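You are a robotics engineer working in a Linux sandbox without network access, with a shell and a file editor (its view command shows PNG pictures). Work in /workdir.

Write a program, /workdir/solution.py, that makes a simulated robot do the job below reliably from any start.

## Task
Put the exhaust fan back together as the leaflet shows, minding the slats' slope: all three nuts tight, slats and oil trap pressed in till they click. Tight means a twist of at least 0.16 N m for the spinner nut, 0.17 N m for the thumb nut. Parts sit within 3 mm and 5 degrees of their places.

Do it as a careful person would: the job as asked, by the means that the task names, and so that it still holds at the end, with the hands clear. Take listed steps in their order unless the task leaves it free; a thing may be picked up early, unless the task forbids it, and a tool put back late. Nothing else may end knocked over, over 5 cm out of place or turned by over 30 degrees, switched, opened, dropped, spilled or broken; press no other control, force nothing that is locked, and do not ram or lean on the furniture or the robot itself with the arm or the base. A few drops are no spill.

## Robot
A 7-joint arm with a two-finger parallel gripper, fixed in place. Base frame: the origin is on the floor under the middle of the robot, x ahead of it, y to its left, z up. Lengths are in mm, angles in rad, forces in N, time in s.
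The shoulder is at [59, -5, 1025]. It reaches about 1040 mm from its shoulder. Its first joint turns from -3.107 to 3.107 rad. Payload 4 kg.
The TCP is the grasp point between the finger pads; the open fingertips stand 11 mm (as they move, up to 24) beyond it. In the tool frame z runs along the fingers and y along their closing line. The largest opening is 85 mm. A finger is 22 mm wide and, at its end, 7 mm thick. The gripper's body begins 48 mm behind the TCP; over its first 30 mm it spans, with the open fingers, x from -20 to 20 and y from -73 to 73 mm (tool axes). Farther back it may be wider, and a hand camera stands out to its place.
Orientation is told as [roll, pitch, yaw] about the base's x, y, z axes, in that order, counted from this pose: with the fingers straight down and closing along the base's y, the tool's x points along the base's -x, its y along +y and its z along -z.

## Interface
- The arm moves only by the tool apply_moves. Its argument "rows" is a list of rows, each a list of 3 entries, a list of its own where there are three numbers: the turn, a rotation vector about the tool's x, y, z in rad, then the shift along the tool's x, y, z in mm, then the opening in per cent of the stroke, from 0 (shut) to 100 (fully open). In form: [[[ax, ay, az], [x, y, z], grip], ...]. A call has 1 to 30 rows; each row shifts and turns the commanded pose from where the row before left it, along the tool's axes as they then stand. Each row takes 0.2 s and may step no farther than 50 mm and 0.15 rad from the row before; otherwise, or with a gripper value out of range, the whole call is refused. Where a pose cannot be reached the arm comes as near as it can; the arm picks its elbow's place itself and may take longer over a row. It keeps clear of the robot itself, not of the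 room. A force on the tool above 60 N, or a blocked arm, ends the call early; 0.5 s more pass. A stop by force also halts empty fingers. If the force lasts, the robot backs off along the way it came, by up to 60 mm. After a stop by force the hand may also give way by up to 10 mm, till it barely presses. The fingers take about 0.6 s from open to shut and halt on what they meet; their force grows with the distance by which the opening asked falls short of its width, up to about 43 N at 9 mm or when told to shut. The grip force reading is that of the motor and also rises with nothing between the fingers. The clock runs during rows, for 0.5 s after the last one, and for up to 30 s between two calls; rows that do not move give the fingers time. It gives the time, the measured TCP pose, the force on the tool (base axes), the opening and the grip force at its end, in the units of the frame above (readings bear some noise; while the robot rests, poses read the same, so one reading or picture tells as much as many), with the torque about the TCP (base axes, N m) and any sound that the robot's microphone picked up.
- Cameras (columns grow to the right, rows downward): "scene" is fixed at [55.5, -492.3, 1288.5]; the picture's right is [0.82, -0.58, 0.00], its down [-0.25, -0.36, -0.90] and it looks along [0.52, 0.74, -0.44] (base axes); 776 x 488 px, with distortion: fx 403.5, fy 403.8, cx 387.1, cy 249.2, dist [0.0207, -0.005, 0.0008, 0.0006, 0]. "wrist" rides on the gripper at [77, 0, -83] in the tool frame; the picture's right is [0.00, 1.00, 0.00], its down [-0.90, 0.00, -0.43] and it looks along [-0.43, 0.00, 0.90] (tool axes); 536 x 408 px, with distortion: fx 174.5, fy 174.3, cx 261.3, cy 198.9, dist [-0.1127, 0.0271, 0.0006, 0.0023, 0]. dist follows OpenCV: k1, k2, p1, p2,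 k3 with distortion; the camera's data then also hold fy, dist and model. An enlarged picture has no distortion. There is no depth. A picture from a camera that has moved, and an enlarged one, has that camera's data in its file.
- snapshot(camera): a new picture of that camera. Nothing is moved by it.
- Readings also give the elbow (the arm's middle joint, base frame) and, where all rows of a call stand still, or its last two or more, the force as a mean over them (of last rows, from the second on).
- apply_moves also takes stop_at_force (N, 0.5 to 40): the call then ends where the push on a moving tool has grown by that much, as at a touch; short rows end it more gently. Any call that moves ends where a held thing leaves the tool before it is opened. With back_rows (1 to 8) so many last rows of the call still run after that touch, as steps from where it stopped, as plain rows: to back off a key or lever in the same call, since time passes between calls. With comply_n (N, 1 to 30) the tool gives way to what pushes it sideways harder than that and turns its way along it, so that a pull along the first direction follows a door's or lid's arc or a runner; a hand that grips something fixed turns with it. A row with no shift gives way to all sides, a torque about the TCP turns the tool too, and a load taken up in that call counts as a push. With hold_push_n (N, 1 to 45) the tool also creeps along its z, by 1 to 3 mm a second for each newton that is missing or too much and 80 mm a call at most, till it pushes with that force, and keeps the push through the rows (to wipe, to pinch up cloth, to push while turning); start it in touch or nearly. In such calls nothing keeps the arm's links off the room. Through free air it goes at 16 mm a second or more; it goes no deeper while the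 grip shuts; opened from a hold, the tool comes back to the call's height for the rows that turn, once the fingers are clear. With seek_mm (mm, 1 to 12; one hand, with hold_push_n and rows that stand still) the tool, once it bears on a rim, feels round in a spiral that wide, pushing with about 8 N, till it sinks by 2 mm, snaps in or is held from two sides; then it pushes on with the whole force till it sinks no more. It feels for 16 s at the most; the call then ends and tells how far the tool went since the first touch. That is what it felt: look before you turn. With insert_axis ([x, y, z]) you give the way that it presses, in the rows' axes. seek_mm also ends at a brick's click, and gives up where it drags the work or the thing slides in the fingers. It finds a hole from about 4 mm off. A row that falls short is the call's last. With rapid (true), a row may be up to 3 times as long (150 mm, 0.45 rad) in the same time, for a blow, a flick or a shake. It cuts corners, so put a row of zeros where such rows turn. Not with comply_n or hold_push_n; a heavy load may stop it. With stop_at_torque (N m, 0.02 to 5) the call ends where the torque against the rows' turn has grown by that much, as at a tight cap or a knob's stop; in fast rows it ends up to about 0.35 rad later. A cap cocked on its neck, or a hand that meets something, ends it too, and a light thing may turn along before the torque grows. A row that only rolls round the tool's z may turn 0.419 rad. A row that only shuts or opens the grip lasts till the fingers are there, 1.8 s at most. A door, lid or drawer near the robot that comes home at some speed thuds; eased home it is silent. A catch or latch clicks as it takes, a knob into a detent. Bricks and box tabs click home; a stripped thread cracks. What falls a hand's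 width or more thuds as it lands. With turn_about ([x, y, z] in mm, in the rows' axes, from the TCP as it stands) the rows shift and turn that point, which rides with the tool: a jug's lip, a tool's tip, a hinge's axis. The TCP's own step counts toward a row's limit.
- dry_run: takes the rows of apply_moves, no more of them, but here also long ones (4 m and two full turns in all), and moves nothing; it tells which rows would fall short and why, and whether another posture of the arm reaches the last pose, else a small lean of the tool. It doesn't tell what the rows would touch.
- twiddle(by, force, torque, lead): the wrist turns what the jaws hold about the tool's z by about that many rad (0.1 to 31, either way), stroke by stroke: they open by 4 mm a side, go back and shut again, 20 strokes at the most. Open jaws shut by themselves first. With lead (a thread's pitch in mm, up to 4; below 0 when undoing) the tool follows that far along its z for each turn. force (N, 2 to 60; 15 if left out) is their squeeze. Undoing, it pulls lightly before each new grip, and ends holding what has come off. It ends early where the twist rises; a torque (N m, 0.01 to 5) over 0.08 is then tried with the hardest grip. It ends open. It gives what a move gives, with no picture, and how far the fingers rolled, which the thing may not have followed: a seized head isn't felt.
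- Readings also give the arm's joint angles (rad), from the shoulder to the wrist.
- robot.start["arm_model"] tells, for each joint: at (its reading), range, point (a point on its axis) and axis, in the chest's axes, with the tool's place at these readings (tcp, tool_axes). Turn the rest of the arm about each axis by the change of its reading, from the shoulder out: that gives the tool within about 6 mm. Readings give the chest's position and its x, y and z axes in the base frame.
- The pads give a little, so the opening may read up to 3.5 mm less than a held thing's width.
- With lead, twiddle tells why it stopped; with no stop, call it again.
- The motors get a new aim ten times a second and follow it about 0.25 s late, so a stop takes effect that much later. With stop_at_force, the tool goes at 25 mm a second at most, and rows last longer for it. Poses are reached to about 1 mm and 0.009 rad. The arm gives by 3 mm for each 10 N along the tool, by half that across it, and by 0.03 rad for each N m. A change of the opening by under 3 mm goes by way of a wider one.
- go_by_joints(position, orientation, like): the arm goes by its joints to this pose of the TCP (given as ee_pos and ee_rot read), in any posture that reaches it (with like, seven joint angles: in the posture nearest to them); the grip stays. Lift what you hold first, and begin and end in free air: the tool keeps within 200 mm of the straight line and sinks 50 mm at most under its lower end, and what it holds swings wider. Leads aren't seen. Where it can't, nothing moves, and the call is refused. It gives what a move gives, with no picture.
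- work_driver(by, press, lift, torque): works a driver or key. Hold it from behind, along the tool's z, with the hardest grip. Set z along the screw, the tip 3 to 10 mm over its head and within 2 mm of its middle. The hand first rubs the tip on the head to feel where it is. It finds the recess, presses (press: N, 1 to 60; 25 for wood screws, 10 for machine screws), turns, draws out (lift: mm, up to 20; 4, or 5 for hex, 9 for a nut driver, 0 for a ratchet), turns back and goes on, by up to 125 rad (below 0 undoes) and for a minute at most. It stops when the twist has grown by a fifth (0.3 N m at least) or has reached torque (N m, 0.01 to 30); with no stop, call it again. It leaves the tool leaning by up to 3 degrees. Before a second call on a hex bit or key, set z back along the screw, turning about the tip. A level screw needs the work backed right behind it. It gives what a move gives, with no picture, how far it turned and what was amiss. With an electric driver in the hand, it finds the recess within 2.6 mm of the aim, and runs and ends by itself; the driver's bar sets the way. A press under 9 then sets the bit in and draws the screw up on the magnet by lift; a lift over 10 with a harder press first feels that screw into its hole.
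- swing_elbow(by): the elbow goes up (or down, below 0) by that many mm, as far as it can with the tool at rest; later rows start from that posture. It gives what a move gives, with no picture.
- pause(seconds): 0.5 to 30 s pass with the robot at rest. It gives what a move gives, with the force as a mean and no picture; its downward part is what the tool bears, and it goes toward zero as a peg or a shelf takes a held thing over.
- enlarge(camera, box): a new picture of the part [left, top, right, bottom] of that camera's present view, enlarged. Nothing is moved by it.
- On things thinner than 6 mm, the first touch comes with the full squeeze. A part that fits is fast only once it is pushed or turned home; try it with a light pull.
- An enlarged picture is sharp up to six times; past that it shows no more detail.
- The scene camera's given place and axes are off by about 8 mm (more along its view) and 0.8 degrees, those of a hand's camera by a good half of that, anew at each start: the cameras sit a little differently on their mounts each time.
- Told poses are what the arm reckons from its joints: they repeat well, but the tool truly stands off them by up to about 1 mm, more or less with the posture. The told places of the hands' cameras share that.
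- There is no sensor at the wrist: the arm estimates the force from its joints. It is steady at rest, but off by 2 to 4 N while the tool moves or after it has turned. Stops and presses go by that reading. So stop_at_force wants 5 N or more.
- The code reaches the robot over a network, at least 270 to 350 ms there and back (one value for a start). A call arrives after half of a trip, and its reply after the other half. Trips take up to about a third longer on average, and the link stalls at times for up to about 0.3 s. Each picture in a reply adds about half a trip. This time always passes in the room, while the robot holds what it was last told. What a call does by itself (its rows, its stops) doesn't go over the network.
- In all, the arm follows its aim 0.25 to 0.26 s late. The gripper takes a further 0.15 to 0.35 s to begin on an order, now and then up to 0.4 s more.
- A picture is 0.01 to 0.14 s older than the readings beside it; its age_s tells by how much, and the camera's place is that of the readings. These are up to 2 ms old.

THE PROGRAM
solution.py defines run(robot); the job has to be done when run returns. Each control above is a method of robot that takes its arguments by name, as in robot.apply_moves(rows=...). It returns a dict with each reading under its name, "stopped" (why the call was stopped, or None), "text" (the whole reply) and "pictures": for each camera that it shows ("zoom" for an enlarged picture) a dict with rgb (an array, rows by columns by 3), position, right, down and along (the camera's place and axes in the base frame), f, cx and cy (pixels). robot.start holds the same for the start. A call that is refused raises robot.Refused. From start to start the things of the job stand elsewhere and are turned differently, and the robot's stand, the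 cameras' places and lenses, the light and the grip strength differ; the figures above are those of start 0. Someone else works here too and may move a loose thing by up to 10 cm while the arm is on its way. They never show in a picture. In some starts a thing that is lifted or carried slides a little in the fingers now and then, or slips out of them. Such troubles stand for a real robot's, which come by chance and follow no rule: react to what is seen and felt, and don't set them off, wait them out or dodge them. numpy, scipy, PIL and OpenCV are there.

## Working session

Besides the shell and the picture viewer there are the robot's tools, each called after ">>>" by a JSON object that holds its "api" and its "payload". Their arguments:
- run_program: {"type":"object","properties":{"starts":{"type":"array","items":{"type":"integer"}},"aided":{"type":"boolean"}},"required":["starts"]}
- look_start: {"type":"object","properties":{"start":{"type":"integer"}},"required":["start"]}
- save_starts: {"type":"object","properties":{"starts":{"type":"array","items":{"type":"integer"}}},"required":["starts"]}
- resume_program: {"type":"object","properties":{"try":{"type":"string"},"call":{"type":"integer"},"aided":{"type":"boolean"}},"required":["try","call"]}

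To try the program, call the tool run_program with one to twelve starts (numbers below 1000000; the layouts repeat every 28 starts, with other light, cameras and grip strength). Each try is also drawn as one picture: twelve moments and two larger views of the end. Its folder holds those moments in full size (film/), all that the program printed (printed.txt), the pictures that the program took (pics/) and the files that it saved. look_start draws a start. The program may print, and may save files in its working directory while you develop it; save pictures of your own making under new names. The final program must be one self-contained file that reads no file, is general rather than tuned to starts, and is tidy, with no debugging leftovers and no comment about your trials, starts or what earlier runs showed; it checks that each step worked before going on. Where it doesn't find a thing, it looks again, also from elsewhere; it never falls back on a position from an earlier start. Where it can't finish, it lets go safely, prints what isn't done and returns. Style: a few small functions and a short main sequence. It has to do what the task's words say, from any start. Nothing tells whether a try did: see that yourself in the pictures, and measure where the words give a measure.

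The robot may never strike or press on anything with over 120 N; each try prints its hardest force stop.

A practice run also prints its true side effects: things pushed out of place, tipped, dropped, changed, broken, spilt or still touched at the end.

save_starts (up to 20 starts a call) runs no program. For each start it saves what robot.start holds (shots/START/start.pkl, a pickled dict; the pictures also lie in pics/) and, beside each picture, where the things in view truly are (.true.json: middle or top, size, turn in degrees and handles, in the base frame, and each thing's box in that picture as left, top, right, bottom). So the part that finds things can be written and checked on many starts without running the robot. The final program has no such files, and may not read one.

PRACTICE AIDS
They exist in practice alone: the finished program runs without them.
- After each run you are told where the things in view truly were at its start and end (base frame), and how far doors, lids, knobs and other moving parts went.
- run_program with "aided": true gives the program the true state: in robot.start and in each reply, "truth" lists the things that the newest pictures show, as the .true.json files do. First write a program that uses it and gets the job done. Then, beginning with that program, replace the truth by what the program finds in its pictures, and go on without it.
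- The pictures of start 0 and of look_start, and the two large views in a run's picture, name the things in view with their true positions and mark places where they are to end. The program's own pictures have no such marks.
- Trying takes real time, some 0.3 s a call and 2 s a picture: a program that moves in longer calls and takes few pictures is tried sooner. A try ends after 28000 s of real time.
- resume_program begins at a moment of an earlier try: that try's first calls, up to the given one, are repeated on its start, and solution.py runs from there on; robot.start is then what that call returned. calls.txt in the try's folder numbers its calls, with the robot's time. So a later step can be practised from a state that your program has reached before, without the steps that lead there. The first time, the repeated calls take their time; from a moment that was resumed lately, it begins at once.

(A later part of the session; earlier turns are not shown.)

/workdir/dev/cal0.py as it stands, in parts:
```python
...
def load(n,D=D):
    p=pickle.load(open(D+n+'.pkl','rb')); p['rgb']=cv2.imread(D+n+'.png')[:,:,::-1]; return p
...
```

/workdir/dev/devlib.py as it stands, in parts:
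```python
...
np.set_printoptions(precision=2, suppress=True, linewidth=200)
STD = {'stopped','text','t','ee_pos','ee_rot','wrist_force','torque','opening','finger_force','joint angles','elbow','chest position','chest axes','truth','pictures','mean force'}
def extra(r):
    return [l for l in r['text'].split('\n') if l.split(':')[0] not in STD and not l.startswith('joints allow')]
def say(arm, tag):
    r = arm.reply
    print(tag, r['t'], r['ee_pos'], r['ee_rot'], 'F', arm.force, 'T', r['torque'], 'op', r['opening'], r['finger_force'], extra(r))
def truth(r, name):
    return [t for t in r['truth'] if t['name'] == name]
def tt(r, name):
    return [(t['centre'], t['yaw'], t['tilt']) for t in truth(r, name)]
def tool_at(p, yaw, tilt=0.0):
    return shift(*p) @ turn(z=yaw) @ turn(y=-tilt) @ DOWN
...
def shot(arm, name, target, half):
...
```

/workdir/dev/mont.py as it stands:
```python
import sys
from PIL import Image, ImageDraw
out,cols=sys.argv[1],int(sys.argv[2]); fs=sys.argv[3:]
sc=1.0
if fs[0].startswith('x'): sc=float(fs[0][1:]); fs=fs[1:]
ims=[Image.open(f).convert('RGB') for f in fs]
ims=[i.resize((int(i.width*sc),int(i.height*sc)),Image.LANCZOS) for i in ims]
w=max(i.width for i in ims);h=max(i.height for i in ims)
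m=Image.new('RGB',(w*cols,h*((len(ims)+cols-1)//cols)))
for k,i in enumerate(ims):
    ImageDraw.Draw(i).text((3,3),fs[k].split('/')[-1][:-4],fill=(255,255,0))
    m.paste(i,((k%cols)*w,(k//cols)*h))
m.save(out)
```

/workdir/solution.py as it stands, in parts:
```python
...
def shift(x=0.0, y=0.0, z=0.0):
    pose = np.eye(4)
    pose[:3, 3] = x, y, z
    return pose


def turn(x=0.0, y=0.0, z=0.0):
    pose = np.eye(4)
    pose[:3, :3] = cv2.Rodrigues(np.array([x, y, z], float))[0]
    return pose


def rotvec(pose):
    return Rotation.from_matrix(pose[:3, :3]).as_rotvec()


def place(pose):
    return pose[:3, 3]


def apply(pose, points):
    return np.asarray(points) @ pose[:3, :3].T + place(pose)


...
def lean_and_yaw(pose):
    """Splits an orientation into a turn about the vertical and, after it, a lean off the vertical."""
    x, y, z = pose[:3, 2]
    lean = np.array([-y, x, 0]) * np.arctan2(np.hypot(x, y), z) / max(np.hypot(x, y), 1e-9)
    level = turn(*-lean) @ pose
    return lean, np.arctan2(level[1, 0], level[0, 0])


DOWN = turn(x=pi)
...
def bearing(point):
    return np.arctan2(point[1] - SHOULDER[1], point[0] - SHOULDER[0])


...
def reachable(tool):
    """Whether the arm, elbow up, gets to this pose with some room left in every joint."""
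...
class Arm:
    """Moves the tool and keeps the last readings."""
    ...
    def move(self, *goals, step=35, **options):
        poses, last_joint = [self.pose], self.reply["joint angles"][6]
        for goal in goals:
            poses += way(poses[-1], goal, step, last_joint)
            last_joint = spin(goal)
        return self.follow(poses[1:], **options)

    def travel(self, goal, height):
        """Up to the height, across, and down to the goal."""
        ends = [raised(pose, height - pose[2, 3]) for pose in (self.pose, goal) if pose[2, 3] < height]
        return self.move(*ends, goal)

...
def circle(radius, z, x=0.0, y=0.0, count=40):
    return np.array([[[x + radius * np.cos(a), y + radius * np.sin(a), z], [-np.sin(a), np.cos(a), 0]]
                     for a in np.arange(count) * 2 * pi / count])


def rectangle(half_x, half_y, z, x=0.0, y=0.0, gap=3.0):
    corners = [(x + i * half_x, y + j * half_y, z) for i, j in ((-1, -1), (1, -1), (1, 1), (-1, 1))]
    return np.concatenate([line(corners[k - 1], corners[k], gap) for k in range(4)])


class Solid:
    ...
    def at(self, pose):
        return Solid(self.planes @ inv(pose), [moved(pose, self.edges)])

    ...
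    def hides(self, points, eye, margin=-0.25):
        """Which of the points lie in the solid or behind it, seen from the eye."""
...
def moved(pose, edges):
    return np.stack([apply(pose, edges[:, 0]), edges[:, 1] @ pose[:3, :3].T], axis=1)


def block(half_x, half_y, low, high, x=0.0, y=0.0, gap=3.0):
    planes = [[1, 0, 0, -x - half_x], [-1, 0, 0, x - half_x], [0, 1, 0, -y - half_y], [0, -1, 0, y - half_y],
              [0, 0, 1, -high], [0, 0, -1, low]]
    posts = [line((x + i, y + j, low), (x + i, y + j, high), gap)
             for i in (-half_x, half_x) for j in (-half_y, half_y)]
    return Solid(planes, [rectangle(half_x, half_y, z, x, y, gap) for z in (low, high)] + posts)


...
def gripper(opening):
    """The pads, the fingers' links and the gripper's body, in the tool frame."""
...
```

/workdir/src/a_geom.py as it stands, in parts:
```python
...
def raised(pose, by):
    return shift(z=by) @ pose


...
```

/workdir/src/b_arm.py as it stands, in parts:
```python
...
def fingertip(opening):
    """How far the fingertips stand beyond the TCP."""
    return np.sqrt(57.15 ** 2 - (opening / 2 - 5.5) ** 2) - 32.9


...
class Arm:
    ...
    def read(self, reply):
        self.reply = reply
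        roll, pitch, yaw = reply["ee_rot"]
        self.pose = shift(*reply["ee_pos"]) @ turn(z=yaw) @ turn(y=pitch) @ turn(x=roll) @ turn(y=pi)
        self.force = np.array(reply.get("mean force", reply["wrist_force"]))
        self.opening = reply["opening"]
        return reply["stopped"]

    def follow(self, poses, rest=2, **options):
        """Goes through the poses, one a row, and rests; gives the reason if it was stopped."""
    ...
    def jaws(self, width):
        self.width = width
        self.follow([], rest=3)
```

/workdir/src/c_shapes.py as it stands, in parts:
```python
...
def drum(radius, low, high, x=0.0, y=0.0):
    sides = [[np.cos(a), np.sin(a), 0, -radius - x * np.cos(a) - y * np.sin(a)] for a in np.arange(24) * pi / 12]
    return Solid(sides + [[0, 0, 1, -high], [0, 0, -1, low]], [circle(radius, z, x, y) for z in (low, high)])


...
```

View /workdir/view/a.png

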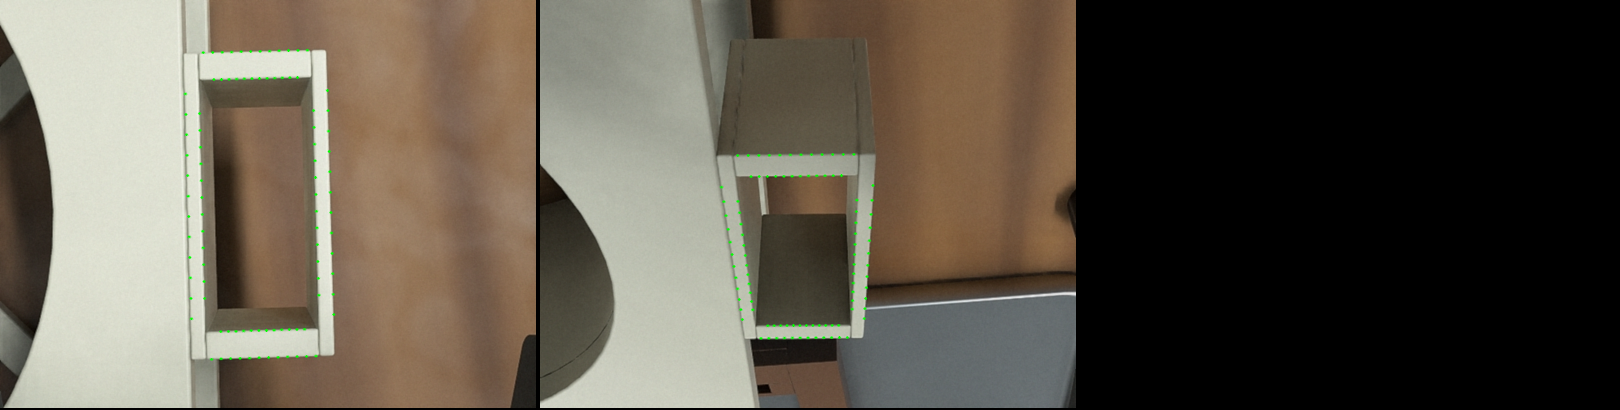

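```bash
cd /workdir && cat > src/d_parts.py <<'E'

class Shape:
    """A part: its solids, and the edges by which a camera knows it. Its origin is under its middle."""

    def __init__(self, name, solids, marks=(), hidden=()):
        self.name, self.solids = name, [*solids, *hidden]
        self.edges = np.concatenate([solid.edges for solid in solids] + list(marks))

    def seen_from(self, pose, eye):
        """The edges that the part doesn't hide itself."""
        eye = apply(inv(pose), eye)
        return self.edges[~np.any([solid.hides(self.edges[:, 0], eye) for solid in self.solids], axis=0)]


FLANGE = 84.0
POCKET = shift(y=-119.4)
HOUSING = Shape("housing", [], [circle(77.8, FLANGE, count=90), rectangle(104.7, 104.7, FLANGE, gap=8),
                                rectangle(25.3, 11.3, FLANGE, y=-119.4)],
                [block(105, 105, 0, FLANGE), block(31, 14.5, 50, FLANGE, y=-119.4)])

E
cat > src/e_eye.py <<'E'

# ---------------------------------------------------------------- seeing

def camera_pose(picture):
    pose = shift(*picture["position"])
    axes = np.stack([picture["right"], picture["down"], picture["along"]], axis=1)
    pose[:3, :3] = Rotation.from_matrix(axes).as_matrix()
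    return pose


class Eye:
    """The hand camera. Its mount is the told one until it has been calibrated."""

    def __init__(self, arm):
        self.arm, self.lens = arm, arm.robot.start["pictures"]["wrist"]
        self.told = self.mount = inv(arm.pose) @ camera_pose(self.lens)

    def look(self, point, half):
        """An enlarged picture that reaches that far round the point."""
        lens = self.lens
        rows, columns = lens["rgb"].shape[:2]
        spot = apply(inv(self.arm.pose @ self.mount), point)
        spot[2] = max(spot[2], 50)
        matrix = np.array([[lens["f"], 0, lens["cx"]], [0, lens.get("fy", lens["f"]), lens["cy"]], [0, 0, 1]])
        span = np.array([0, half * norm(spot) / spot[2], 0])
        top, bottom = cv2.projectPoints(np.array([spot - span, spot + span]), np.zeros(3), np.zeros(3), matrix,
                                        np.array(lens.get("dist", np.zeros(5)), float))[0][:, 0]
        size = np.array([columns, rows]) * np.clip(abs(bottom[1] - top[1]) / rows, 1 / 6, 1)
        corner = np.clip((top + bottom - size) / 2, 0, [columns, rows] - size)
        reply = self.arm.robot.enlarge(camera="wrist", box=[int(v) for v in (*corner, *corner + size)])
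        return View(self, reply["pictures"]["zoom"], self.arm.opening)


class View:
    """A picture, with the pose of the tool that it was taken from."""

    def __init__(self, eye, picture, opening):
        self.eye, self.tool = eye, camera_pose(picture) @ inv(eye.told)
        self.focal, self.centre = picture["f"], np.array([picture["cx"], picture["cy"]])
        self.image = cv2.GaussianBlur(picture["rgb"].astype(np.float32), (0, 0), 0.8)
        self.size = np.array(self.image.shape[1::-1])
        self.fingers = [solid.at(self.tool) for solid in gripper(opening)]

    @property
    def camera(self):
        return self.tool @ self.eye.mount

    def pixels(self, points):
        points = apply(inv(self.camera), points)
        return points[..., :2] / np.maximum(points[..., 2:], 1) * self.focal + self.centre

    def rays(self, pixels):
        flat = (pixels - self.centre) / self.focal
        return np.concatenate([flat, np.ones_like(flat[..., :1])], axis=-1) @ self.camera[:3, :3].T

    def shows(self, points):
        """Which points are in the picture and not behind the fingers."""
        pixels = self.pixels(points)
        behind = [solid.hides(points, place(self.camera), margin=1.0) for solid in self.fingers]
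        return np.all((pixels > 3) & (pixels < self.size - 4), axis=1) & ~np.any(behind, axis=0)

    def colours(self, pixels):
        pixels = pixels.astype(np.float32)
        return cv2.remap(self.image, pixels[..., 0], pixels[..., 1], cv2.INTER_LINEAR, None, cv2.BORDER_REPLICATE)

    def nearest_edges(self, edges, reach):
        """For each edge point, the normal of the plane through the camera and the picture's edge near it,
        and that edge's contrast."""
        pixels = self.pixels(edges[:, 0])
        along = self.pixels(edges[:, 0] + 0.1 * edges[:, 1]) - pixels + 1e-9
        along /= norm(along, axis=1, keepdims=True)
        across = along[:, ::-1] * [-1, 1]
        reach = max(2.0, reach * self.focal / norm(edges[:, 0] - place(self.camera), axis=1).mean())
        offsets = np.arange(-int(reach) - 2, int(reach) + 3)
        probes = pixels[:, None] + offsets[:, None] * across[:, None]
        profile = np.mean([self.colours(probes + k * along[:, None]) for k in (-3, -1.5, 0, 1.5, 3)], axis=0)
        slope = norm(profile[:, 2:] - profile[:, :-2], axis=2)
        left, mid, right = slope[:, :-2], slope[:, 1:-1], slope[:, 2:]
        peaks = np.where((mid >= left) & (mid >= right), mid, 0)
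        best = np.arange(len(edges)), (np.sqrt(peaks) * np.exp(-0.5 * (offsets[2:-2] / reach) ** 2)).argmax(axis=1)
        fine = (right[best] - left[best]) / np.maximum(4 * mid[best] - 2 * left[best] - 2 * right[best], 1e-3)
        found = pixels + (offsets[2:-2][best[1]] + np.clip(fine, -0.5, 0.5))[:, None] * across
        normals = np.cross(self.rays(found), self.rays(found + along))
        return normals / norm(normals, axis=1, keepdims=True), peaks[best]


def nudged(pose, change):
    """The pose shifted, and turned about its own origin, along the base's axes."""
    return shift(*place(pose) + change[:3]) @ turn(*change[3:]) @ shift(*-place(pose)) @ pose


def difference(pose, other):
    return np.r_[place(pose) - place(other), rotvec(pose @ inv(other))]


def edge_equations(shape, pose, view, reach):
    """Linear equations, in pixels, for the change of the part's pose and of the camera's mount."""
    edges = moved(pose, shape.seen_from(pose, place(view.camera)))
    edges = edges[view.shows(edges[:, 0])]
    if len(edges) == 0:
        return np.zeros((0, 14))
    normals, contrast = view.nearest_edges(edges, reach)
    sight = edges[:, 0] - place(view.camera)
    normals *= view.focal / norm(sight, axis=1, keepdims=True)
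    axes = view.camera[:3, :3]
    return np.c_[normals, np.cross(edges[:, 0] - place(pose), normals), -normals @ axes,
                 -np.cross(sight, normals) @ axes, -(normals * sight).sum(axis=1), np.clip((contrast - 2) / 6, 0, 1)]


def refine(shape, guess, views, spread, reaches=(2, 1, 0.5, 0.5), mount_spread=(0,) * 6):
    """Draws the shape's edges onto those of the pictures; gives its pose and the share of edges that agree."""
    pose, spread = guess, np.r_[spread, mount_spread] + 1e-7
    for reach in reaches:
        table = np.concatenate([edge_equations(shape, pose, view, reach) for view in views])
        slopes, misses, trust = table[:, :12] * spread, table[:, 12], table[:, 13]
        prior = np.r_[difference(guess, pose), np.zeros(6)] / spread
        change = np.zeros(12)
        for scale in 0.6 + reach * np.array([4, 2, 1, 0.5, 0.25, 0, 0]):
            weights = trust / (1 + ((misses - slopes @ change) / scale) ** 2) ** 2
            change = np.linalg.solve(slopes.T * weights @ slopes + np.eye(12), slopes.T * weights @ misses + prior)
        change *= spread
        pose = nudged(pose, change[:6])
        views[0].eye.mount = views[0].eye.mount @ shift(*change[6:9]) @ turn(*change[9:])
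    return pose, np.sum(trust * (abs(misses) < 1.2)) / max(len(trust), 20)

E
cat > dev/mk.sh <<'E'
#!/bin/sh
cd /workdir; cat src/[a-e]_*.py dev/devlib.py dev/$1.py > solution.py
E
cat >> dev/devlib.py <<'E'
class Rec:
    "records every reply, for replay"
    def __init__(s, robot):
        s.r = robot; s.start = robot.start; s.Refused = robot.Refused; s.f = open('log.pkl', 'wb'); s.n = 0; s.last = robot.start
        pickle.dump(('start', {}, robot.start), s.f)
    def __getattr__(s, name):
        def call(**kw):
            r = getattr(s.r, name)(**kw); s.n += 1; s.last = r
            pickle.dump((name, kw, r), s.f); s.f.flush()
            return r
        return call
def cam_at(eye, target, dist, yaw, pitch=0.0, tilt=0.0, side=0.0):
    "tool with that yaw and tilt; the target is seen pitch toward the tool's -x and side toward its y"
    T = turn(z=yaw) @ turn(y=-tilt) @ DOWN
    d = apply(turn(z=yaw), [-np.tan(pitch), np.tan(side), -1]); d /= norm(d)
    return shift(*np.array(target) - d * dist - apply(T, place(eye.mount))) @ T
def keep(view, name, robot):
    pickle.dump((robot.last['pictures']['zoom'], view.eye.told, view.eye.mount, view.eye.arm.opening), open(name + '.pkl', 'wb'))
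    cv2.imwrite(name + '.png', robot.last['pictures']['zoom']['rgb'][:, :, ::-1]); return view
E
cat > dev/e2.py <<'E'
def run(robot):
    robot = Rec(robot); a = Arm(robot); eye = Eye(a)
    h = truth(robot.start,'fan housing')[0]
    H = shift(*h['centre'][:2],740) @ turn(z=np.radians(h['yaw'])) @ shift(y=14.5)
    c = apply(H,[0,0,FLANGE]); b = bearing(c)
    a.travel(tool_at([500,100,1000],0),1000)
    views=[]
    for k,(yaw,pitch,tilt,side,d) in enumerate([(0,0.1,0,0,250),(0,0.1,0,0.55,250),(0,0.1,0,-0.55,250),(0,-0.55,0.65,0,250),(1.57,0.1,0,0,220),(1.57,0.5,-0.4,0,250),(1.57,-0.5,0.6,0,250),(-1.57,0.1,0,0,220),(-1.57,0.5,-0.4,0,250),(-1.57,-0.5,0.6,0,250)]):
        T=cam_at(eye,c,d,b+yaw,pitch,tilt,side)
        if not reachable(T): print('no',k); continue
        a.move(T); views.append(keep(eye.look(c,125),f'cal{k}',robot)); print(k,a.reply['joint angles'],extra(a.reply))
    H,s=refine(HOUSING,H,views,[9,9,9,0,0,.1],(6,4,2,1,.5,.5),[5,5,5,.02,.02,.02])
    print('H',place(H),np.degrees(lean_and_yaw(H)[1]),s,place(inv(eye.told)@eye.mount),rotvec(inv(eye.told)@eye.mount)*1000)
    pickle.dump((H,eye.told,eye.mount),open('cal.pkl','wb'))
    def tour(n,t,half,d,L):
        for k,(yaw,pitch,tilt) in enumerate(L):
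            T=cam_at(eye,t,d,yaw,pitch,tilt)
            if not reachable(T): print('no',n,k); continue
            a.travel(T,900); keep(eye.look(t,half),f'{n}{k}',robot)
    tour('fr',[590,390,760],125,260,[(0,0.1,0),(0,-0.5,0.6),(1.57,-0.5,0.6)])
    tour('fa',[650,300,760],50,170,[(0,0,0),(1.57,0,0)])
    tour('fb',[650,480,760],50,170,[(0,0,0),(0,-0.5,0.6)])
    tour('fc',[530,300,760],50,170,[(0,0,0)])
    tour('fd',[530,480,760],50,170,[(0,0,0)])
    tour('sp',[423,584,745],20,150,[(1,0,0),(1,0.6,0),(1,-0.6,0.8)])
    tour('wa',[504,555,742],20,150,[(1,0,0),(1,-0.6,0.8)])
    tour('tn',[373,220,747],20,150,[(0.5,0,0),(0.5,0.6,0),(0.5,1.1,-0.5)])
    tour('sn',[695,-245,754],25,160,[(-0.3,0,0),(-1.57,0.6,0),(-1.57,1.1,-0.5)])
    tour('ot',[623,-244,766],45,170,[(-0.3,0,0),(-0.3,-0.6,0.8),(-1.57,0.6,0),(-1.57,1.1,-0.5)])
    tour('ro',[652,-118,760],80,190,[(0,0,0),(0,-0.9,1.0),(1.57,-0.9,1.0)])
    y=np.radians(-18)
    tour('sl',[635,-352,758],80,210,[(y+1.57,0,0),(y+1.57,-0.9,1.1),(y-1.57,-0.9,1.1)])
    tour('sm',[635,-352,758],25,150,[(y+1.57,0,0),(y+1.57,-1.2,1.1),(y-1.57,-0.9,1.1)])
    tour('se',[635-85*np.cos(y),-352-85*np.sin(y),758],25,160,[(y,0,0),(y,-1.1,1.1),(y+1.57,-1.2,1.1)])
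    a.travel(tool_at([500,100,950],0),950)
E
dev/mk.sh e2
```

```text
(no output)
```

>>> {"api": "run_program", "payload": {"starts": [24], "aided": true}}

```text
start 24: the program ran to its end; ended at 177 s after 75 calls; force stops 1, the hardest at 60 N; side effects: none; picture: runs/009_start24/film.png
truly, at the start (base frame, mm): fan housing middle [570.0, 132.0, 795.0], turned -90.0 degrees; shaft spacer middle [423.0, 584.0, 745.0], turned 167.0 degrees; fan rotor middle [652.0, -118.0, 757.0], turned -91.0 degrees; fibre washer middle [504.0, 555.0, 742.0], turned -79.0 degrees; louvre frame middle [590.0, 390.0, 752.0], turned -90.0 degrees; spinner nut middle [695.0, -245.0, 754.0], turned 89.0 degrees; thumb nut middle [373.0, 220.0, 747.0], turned 148.0 degrees; thumb nut middle [363.0, 544.0, 747.0], turned 68.0 degrees; louvre slat middle [383.0, -100.0, 759.0], turned -105.0 degrees; louvre slat middle [440.0, -156.0, 762.0], turned -91.0 degrees; louvre slat middle [482.0, -213.0, 757.0], turned 91.0 degrees; louvre slat middle [635.0, -352.0, 758.0], turned -18.0 degrees; louvre slat middle [551.0, -157.0, 762.0], turned -91.0 degrees; oil trap middle [623.0, -244.0, 766.0], turned -1.0 degrees; frame tray middle [545.0, 390.0, 746.0], turned -90.0 degrees
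truly, at the end (base frame, mm): fan housing middle [570.0, 132.0, 795.0], turned -90.0 degrees; shaft spacer middle [423.0, 584.0, 745.0], turned 167.0 degrees; fan rotor middle [653.0, -117.0, 757.0], turned -91.0 degrees; fibre washer middle [504.0, 555.0, 742.0], turned -79.0 degrees; louvre frame middle [590.0, 390.0, 752.0], turned -90.0 degrees; spinner nut middle [693.0, -244.0, 754.0], turned 89.0 degrees; thumb nut middle [373.0, 220.0, 747.0], turned 148.0 degrees; thumb nut middle [363.0, 544.0, 747.0], turned 68.0 degrees; louvre slat middle [383.0, -99.0, 759.0], turned -105.0 degrees; louvre slat middle [441.0, -155.0, 762.0], turned -90.0 degrees; louvre slat middle [482.0, -212.0, 757.0], turned 91.0 degrees; louvre slat middle [635.0, -352.0, 758.0], turned -18.0 degrees; louvre slat middle [552.0, -156.0, 762.0], turned -90.0 degrees; oil trap middle [624.0, -294.0, 760.0], turned -1.0 degrees; rotor tray middle [556.0, -155.0, 745.0], turned -90.0 degrees; frame tray middle [545.0, 390.0, 746.0], turned -90.0 degrees
0 [0.396, 0.471, 0.241, 1.435, -0.115, 1.25, 0.103] []
1 [0.138, 0.534, 0.251, 1.45, -0.138, 1.175, 0.379] []
2 [0.634, 0.532, 0.208, 1.45, -0.113, 1.169, -0.164] []
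no 3
4 [0.068, 0.627, -0.134, 1.265, 0.082, 1.25, 1.616] []
5 [0.49, 0.648, -0.005, 1.171, 0.396, 1.436, 1.246] []
6 [-0.401, 0.918, -0.297, 1.0, -0.304, 1.52, 2.058] []
7 [0.674, 0.661, 0.606, 1.283, -0.368, 1.307, -1.395] []
8 [0.234, 0.668, 0.466, 1.189, -0.648, 1.536, -1.068] []
9 [1.084, 0.976, 0.785, 1.03, -0.049, 1.492, -1.831] []
H [583.86 130.76 740.25] -90.35691445867353 0.993442797166248 [-3.2  -3.57 -9.28] [-3.21 -0.53  0.01]
no sp 2
no wa 1
no sn 2
no ot 1
no ro 1
no ro 2
no sl 1
no sm 1
no se 1
no se 2
```

```bash
cd /workdir/runs/009_start24; python3 ../../dev/mont.py /workdir/view/a.png 4 x0.8 sp?.png tn?.png sn?.png ot?.png ro?.png sl?.png sm?.png se?.png
```

```text
(no output)
```

View /workdir/view/a.png

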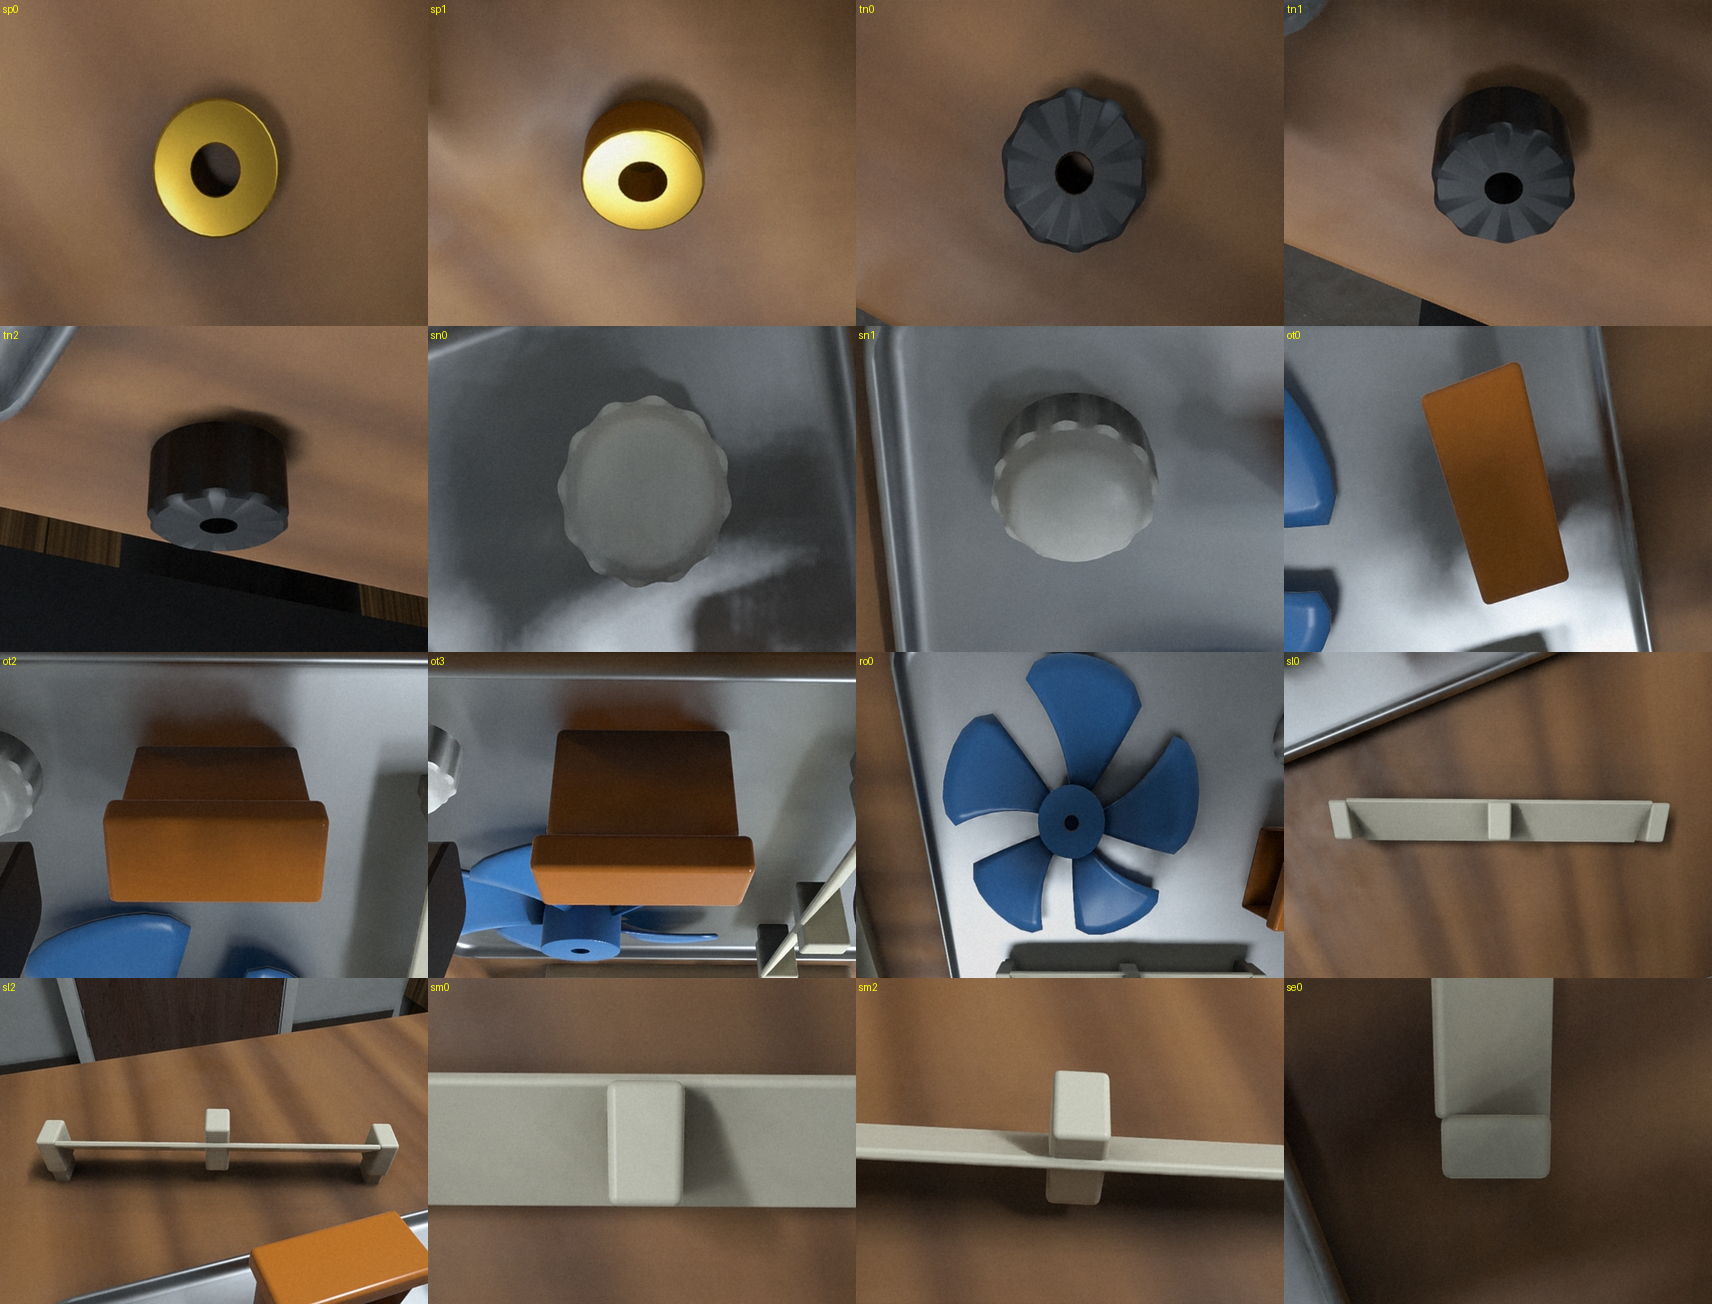

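```bash
cd /workdir && cat > dev/off.py <<'E'
import glob,pickle,sys,os,time
for f in sorted(glob.glob('/workdir/src/[a-z]_*.py')): exec(compile(open(f).read(),f,'exec'))
from scipy.optimize import least_squares
np.set_printoptions(precision=2,suppress=True,linewidth=200)
class E0: pass
def kept(path):
    pic,told,mount,op=pickle.load(open(path+'.pkl','rb')); e=E0(); e.told=told; e.mount=mount
    c=os.path.dirname(path)+'/cal.pkl'
    if os.path.exists(c): e.mount=pickle.load(open(c,'rb'))[2]
    return View(e,pic,op)
def draw(view,items,label='',gain=1.0):
    im=np.ascontiguousarray(np.clip(view.image[:,:,::-1]*gain,0,255).astype(np.uint8))
    for k,(shape,pose) in enumerate(items):
        E=moved(pose,shape.seen_from(pose,place(view.camera))); E=E[view.shows(E[:,0])]
        for u in view.pixels(E[:,0]): cv2.circle(im,tuple((u*16).astype(int)),10,[(0,255,0),(0,0,255),(255,255,0),(255,0,255)][k%4],-1,cv2.LINE_AA,4)
    im=cv2.copyMakeBorder(im,0,max(0,410-im.shape[0]),0,max(0,538-im.shape[1]),0)[:410,:538].copy()
    cv2.putText(im,label,(3,16),0,0.55,(0,255,255),1,cv2.LINE_AA)
    return im
def sheet(ims,out='/workdir/view/a.png',cols=3,scale=1.0):
    ims=list(ims)
    while len(ims)%cols: ims.append(0*ims[0])
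    m=np.vstack([np.hstack(ims[i:i+cols]) for i in range(0,len(ims),cols)])
    cv2.imwrite(out,cv2.resize(m,None,fx=scale,fy=scale,interpolation=cv2.INTER_AREA))
E
cat > dev/dims.py <<'E'
exec(open('/workdir/dev/off.py').read())
D='/workdir/runs/009_start24/'
def line(a,b,gap=3.0):
    a,b=np.array(a,float),np.array(b,float); n=10
    return np.array([[a+(b-a)*(i+1.5)/(n+2),(b-a)/norm(b-a)] for i in range(n)])
IMS=[]
def dims(name,make,x,p,z,names,reaches=(2,1.5,1,1,.5,.5)):
    V=[kept(D+n) for n in names.split()]; x0=np.r_[p,x].astype(float); x=x0.copy()
    P=lambda x:shift(x[0],x[1],z)@turn(z=np.radians(x[2]))
    for r in reaches:
        sh=make(*x[3:]); M=[]
        for v in V:
            e=apply(inv(P(x)),place(v.camera)); E=moved(P(x),sh.edges)
            ok=~np.any([s.hides(sh.edges[:,0],e) for s in sh.solids]+[np.zeros(len(E),bool)],axis=0)&v.shows(E[:,0])
            n,c=v.nearest_edges(E[ok],r); M.append((ok,n*np.clip((c-2)/6,0,1)[:,None]))
        def res(x):
            Q=apply(P(x),make(*x[3:]).edges[:,0])
            return np.concatenate([((Q[ok]-place(v.camera))*n).sum(1) for v,(ok,n) in zip(V,M)]+[(x-x0)*0.02])
        x=least_squares(res,x,loss='cauchy',f_scale=r/3,max_nfev=12).x
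    print(name,x[:3],dict(zip(make.__code__.co_varnames,x[3:].round(2).tolist())),np.median(abs(res(x))).round(3))
    IMS.extend(draw(v,[(make(*x[3:]),P(x))],name) for v in V)
    return x
if __name__=='__main__':
  dims('spacer',lambda r,h,ri:Shape('',[drum(r,0,h)],[circle(ri,h)]),[11,10,4.4],[423,584,0],740.2,'sp0 sp1')
  dims('washer',lambda r,ri:Shape('',[drum(r,0,4)],[circle(ri,4)]),[13,4.4],[504,555,0],740.2,'wa0')
  dims('tn',lambda r,rb,h,ri,hi:Shape('',[],[circle(ri,hi),circle(r,h),circle(rb,0)],[drum(rb,0,h)]),[12,12,13,3.4,14],[373,220,0],740.2,'tn0 tn1 tn2')
  dims('sn',lambda r,rb,h:Shape('',[],[circle(r,h),circle(rb,0)],[drum(rb,0,h),drum(13,0,21)]),[15.5,15.5,16],[695,-245,0],744.2,'sn0 sn1')
  dims('ro',lambda r,ri:Shape('',[],[circle(ri,26),circle(r,26)],[drum(r,0,26)]),[18,4.4],[653,-117,0],744.2,'ro0',(8,5,3,2,1,.5))
  dims('ot',lambda a,b,h,A,B,H:Shape('',[block(a,b,0,h),block(A,B,h,H)]),[25,11,36,28,13.5,44],[623,-244,-1],744.2,'ot0 ot2 ot3')
  def slat(ex,ew,ey,e0,e1,fx,fy,mx,my,m0,m1,bw,bt,bz,ba):
    S=[block(mx,my,m0,m1),block(80,bw,-bt,bt).at(shift(z=bz)@turn(x=np.radians(ba)))]
    for s in (-1,1): S+=[block(ew,ey,e0,e1,x=s*ex),block(fx,fy,0,e0,x=s*ex)]
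    return Shape('',S)
  dims('slat',slat,[85,5,9,8,30,4,8,6,9,14,36,14,1.3,20,45],[635,-352,-18],740.2,'sl0 sl2 sm0 sm2 se0')
  sheet(IMS[3:],cols=4,scale=.8); IMS.clear()
  def frame(A,B,a,b0,b1,sx,sw,sl,y0,pitch,hx,hy,hr,h):
    return Shape('',[],[rectangle(A,B,h),rectangle(a,(b1-b0)/2,h,y=(b0+b1)/2)]+[rectangle(sw,sl,h,s*sx,y0+k*pitch) for s in(-1,1) for k in range(-2,3)]+[circle(hr,h,s*hx,hy) for s in (-1,1)],[block(A,B,0,h)])
  dims('frame',frame,[105,105,77.5,-83,76,85,4.4,8.4,-1,32,91.5,93,3.5,16],[590,390,-90],744.2,'fr0 fr1 fr2 fa0 fa1 fb0 fb1 fc0 fd0')
  sheet(IMS,'/workdir/view/b.png',cols=3,scale=.8)
  dims('housing',lambda r,A,B,h,a,b,y,hp,ao,bo:Shape('',[],[circle(r,h),rectangle(A,B,h),rectangle(a,b,hp,y=y),rectangle(ao,bo,hp,y=y)],[block(1,1,0,1)]),[77.8,104.7,104.7,84,25.3,11.3,-119.4,84,30.6,14.3],[583.86,130.76,-90.36],740.2,'cal0 cal1 cal2 cal4 cal5 cal6 cal7 cal8 cal9',(1,.5,.5))
E
python3 dev/dims.py
```

```text
spacer [422.77 583.06   0.28] {'r': 10.57, 'h': 9.57, 'ri': 4.29} 0.064
washer [503.33 553.34  -0.11] {'r': 12.76, 'ri': 4.3} 0.035
tn [373.33 218.69  -0.12] {'r': 11.65, 'rb': 12.77, 'h': 13.66, 'ri': 3.3, 'hi': 13.6} 0.088
sn [ 694.06 -245.76   -0.05] {'r': 15.85, 'rb': 16.03, 'h': 13.0} 0.055
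ro [ 650.97 -118.42   -0.04] {'r': 17.82, 'ri': 3.71} 0.062
ot [ 622.69 -245.13   -0.23] {'a': 24.79, 'b': 10.35, 'h': 34.39, 'A': 27.5, 'B': 13.17, 'H': 43.02} 0.082
slat [ 635.05 -352.31  -18.29] {'ex': 85.15, 'ew': 4.69, 'ey': 9.35, 'e0': 8.0, 'e1': 26.39, 'fx': 3.94, 'fy': 7.41, 'mx': 5.98, 'my': 9.5, 'm0': 10.3, 'm1': 34.26, 'bw': 14.17, 'bt': 0.0, 'bz': 19.06, 'ba': 43.0} 0.111
frame [589.45 389.49 -89.93] {'A': 104.77, 'B': 104.68, 'a': 77.87, 'b0': -82.9, 'b1': 77.51, 'sx': 84.88, 'sw': 4.27, 'sl': 8.35, 'y0': 0.13, 'pitch': 31.93, 'hx': 90.83, 'hy': 93.82, 'hr': 3.47, 'h': 15.32} 0.138
housing [583.84 130.74 -90.36] {'r': 77.91, 'A': 104.71, 'B': 104.65, 'h': 83.94, 'a': 25.36, 'b': 11.42, 'y': -119.27, 'hp': 83.94, 'ao': 30.91, 'bo': 14.89} 0.11
```

View /workdir/view/a.png

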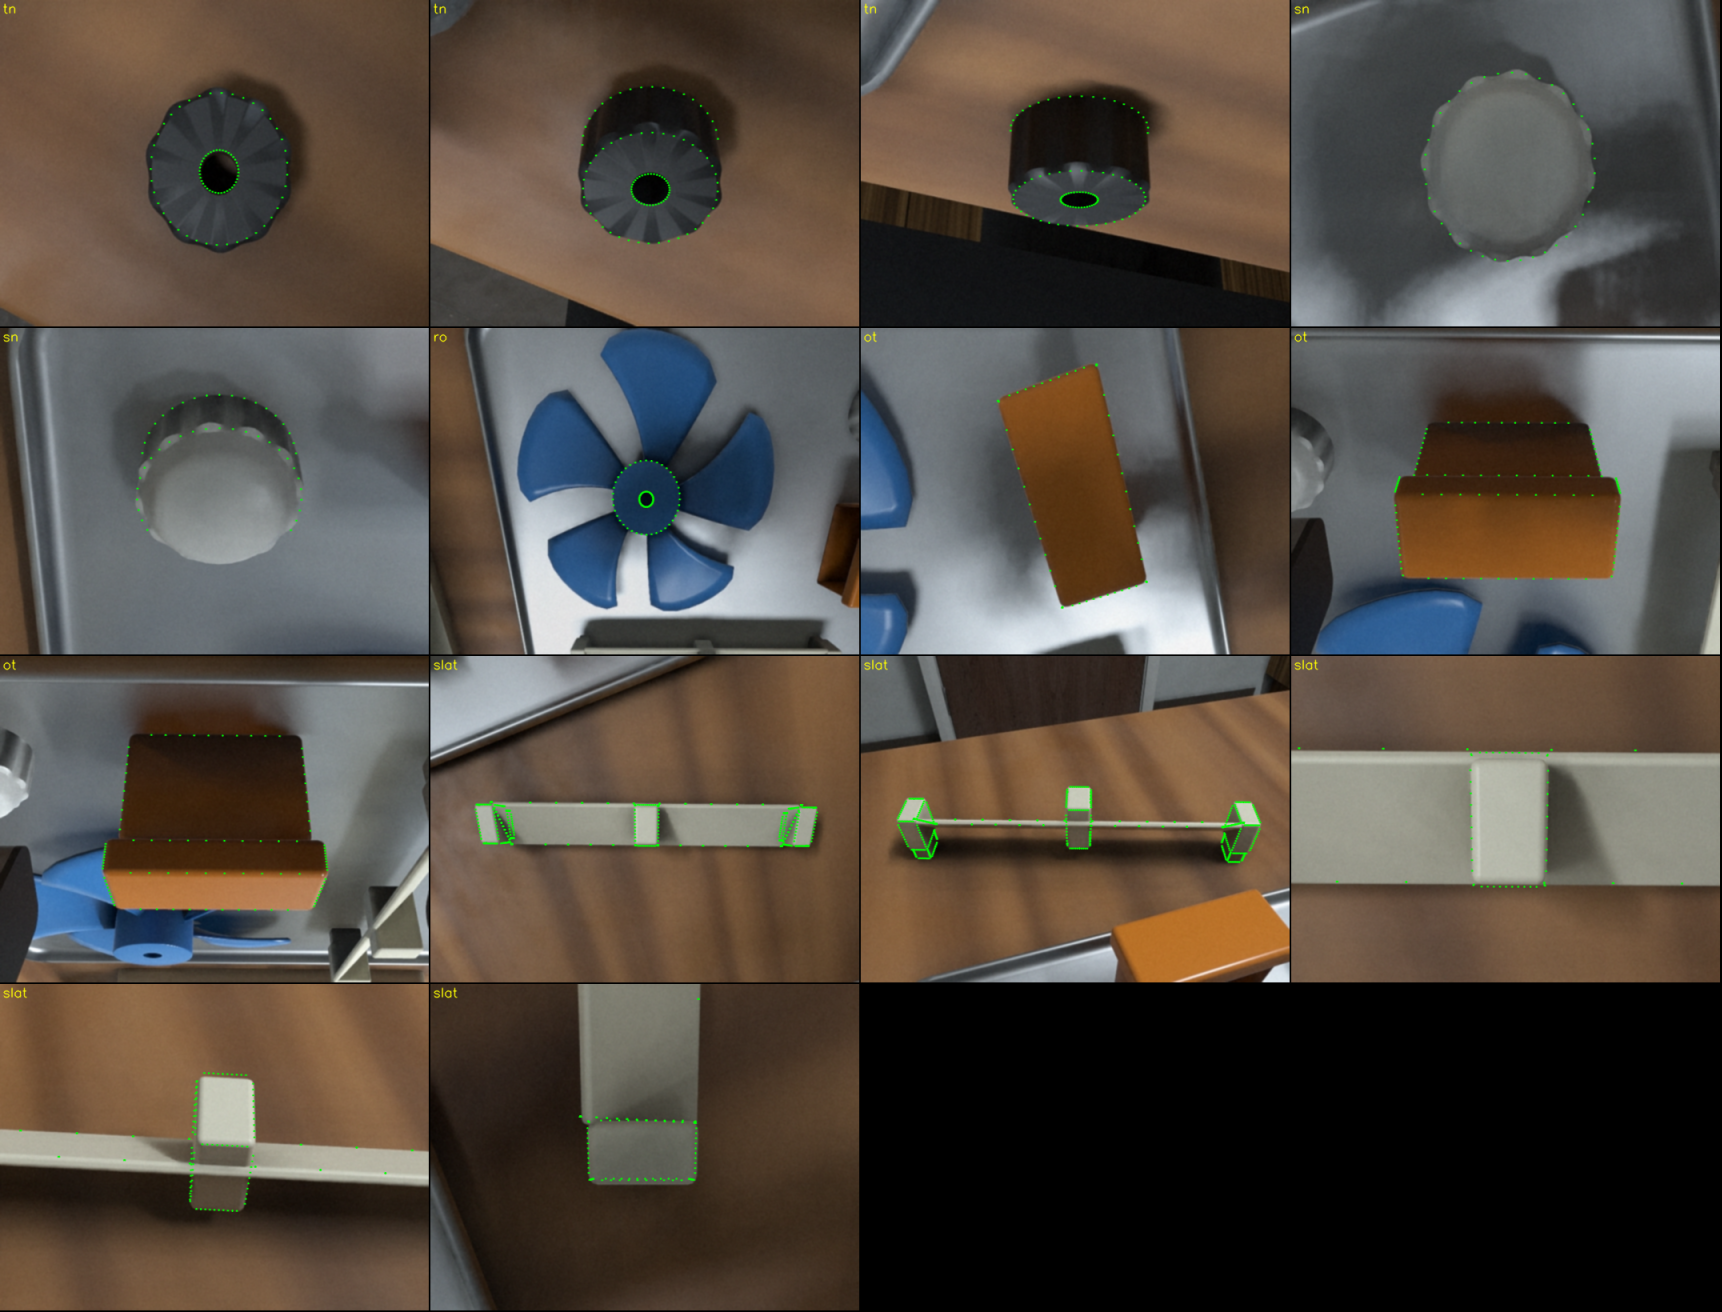

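View /workdir/view/b.png

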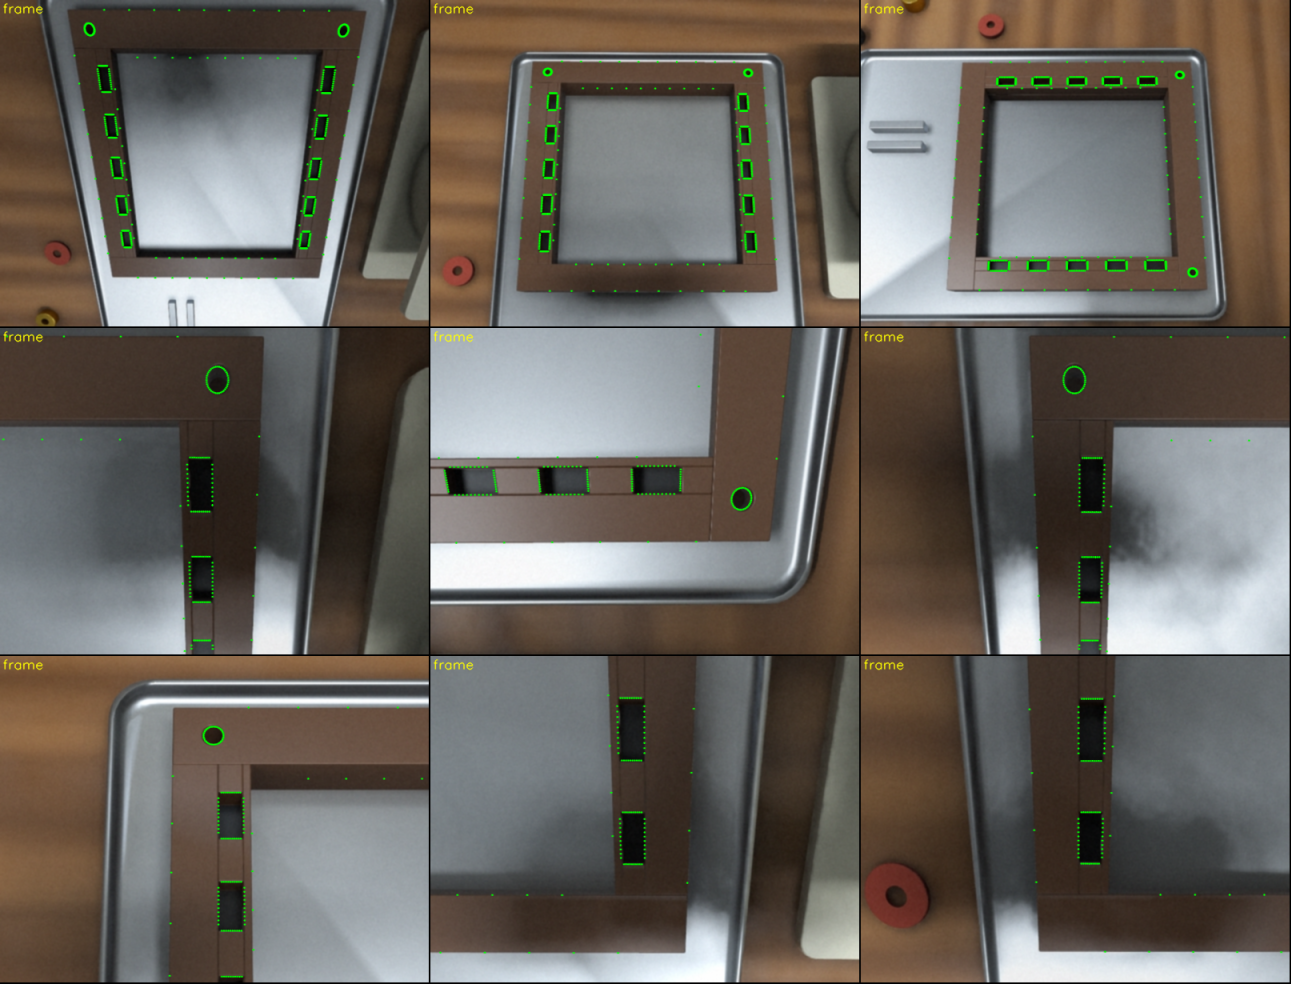

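```bash
cd /workdir && cat >> dev/devlib.py <<'E'
H24 = shift(583.86,130.76,740.25)@turn(z=np.radians(-90.357))
def pick(a, p, yaw, w, tipz, name, tilt=0, gap=16):
    a.width = w + gap
    T = tool_at([*p, tipz], yaw, tilt) @ shift(z=-fingertip(w))
    a.travel(raised(T,40), 900); a.move(raised(T,40))
    a.move(T, step=5); say(a, name+' down')
    a.jaws(0); say(a, name+' grip')
    a.move(raised(a.pose, 50),step=10); say(a, name+' up')
def settle(a,T):
    for i in range(4):
        a.move(T); d=difference(a.pose,T)
        if norm(d[:2])<0.3 and abs(d[5])<0.003: break
E
cat > dev/e3.py <<'E'
def run(robot):
    a = Arm(robot); S=place(H24)[:2]
    a.move(tool_at([500,100,1000],0))
    pick(a,[422.8,583.1],0.5,22,742,'spacer')
    z0 = 824+2+fingertip(22)
    a.travel(tool_at([*S,z0+10],0.3),900)
    r=shot(a,'spacer_over',[*S,830],25); print(tt(r,'shaft spacer'))
    for off in (2.5,1.8,1.2,0.6,0):
        settle(a,tool_at([S[0],S[1]+off,z0+3],0.3)); say(a,f'off {off} z0={z0:.1f}')
        a.move(raised(a.pose,-7),step=1,rest=3); say(a,'  pressed')
        if a.pose[2,3]<z0-3: break
    a.move(raised(a.pose,-50),step=3,stop_at_force=8); say(a,'deep')
    a.jaws(34); say(a,'open'); a.move(raised(a.pose,90))
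    r=shot(a,'spacer_done',[*S,790],45); print(tt(r,'shaft spacer'),tt(r,'fan housing'))
    pick(a,[651,-119],0.0,36,759,'rotor')
    z0 = 824+15.5+fingertip(36)
    a.travel(tool_at([*S,z0+10],0.3),900); r=shot(a,'rotor_over',[*S,850],45); print(tt(r,'fan rotor'))
    a.move(tool_at([S[0],S[1]+2.5,z0+2],0.3)); say(a,f'z0={z0:.1f}')
    a.follow([],rest=5,hold_push_n=8,seek_mm=4); say(a,'seek')
    a.jaws(48); say(a,'open'); a.move(raised(a.pose,90))
    r=shot(a,'rotor_done',[*S,810],45); print(tt(r,'fan rotor'),tt(r,'fan housing'))
    pick(a,[503.3,553.4],0.5,26,740.5,'washer')
    z0 = 824+.5+fingertip(26)
    a.travel(tool_at([*S,z0+10],0.3),900); r=shot(a,'washer_over',[*S,830],25); print(tt(r,'fibre washer'))
    settle(a,tool_at([*S,z0+2],0.3)); say(a,f'z0={z0:.1f}')
    a.follow([],rest=5,hold_push_n=6,seek_mm=3); say(a,'seek')
    a.jaws(40); say(a,'open'); a.move(raised(a.pose,60))
    r=shot(a,'washer_done',[*S,815],25); print(tt(r,'fibre washer'),tt(r,'fan housing'))
    pick(a,[694.1,-245.8],-0.3,32,747,'spinner')
    z0 = 824+3.3+fingertip(32)
    a.travel(tool_at([*S,z0+10],0.3),900); r=shot(a,'spinner_over',[*S,838],25); print(tt(r,'spinner nut'))
    settle(a,tool_at([*S,z0+2],0.3)); say(a,f'z0={z0:.1f}')
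    a.move(raised(a.pose,-6),step=1,rest=3); say(a,'  pressed')
    r=shot(a,'spinner_on',[*S,828],25); print(tt(r,'spinner nut'))
    for k in range(3):
        a.follow([a.pose@turn(z=.2*i)@shift(z=.05*i) for i in (1,2,3)],rest=3); say(a,'cw')
    for k in range(6):
        a.follow([a.pose@turn(z=-.2*i)@shift(z=.05*i) for i in (1,2,3)],rest=3); say(a,'ccw')
    r=shot(a,'spinner_turned',[*S,828],25); print(tt(r,'spinner nut'))
E
dev/mk.sh e3
```

```text
(no output)
```

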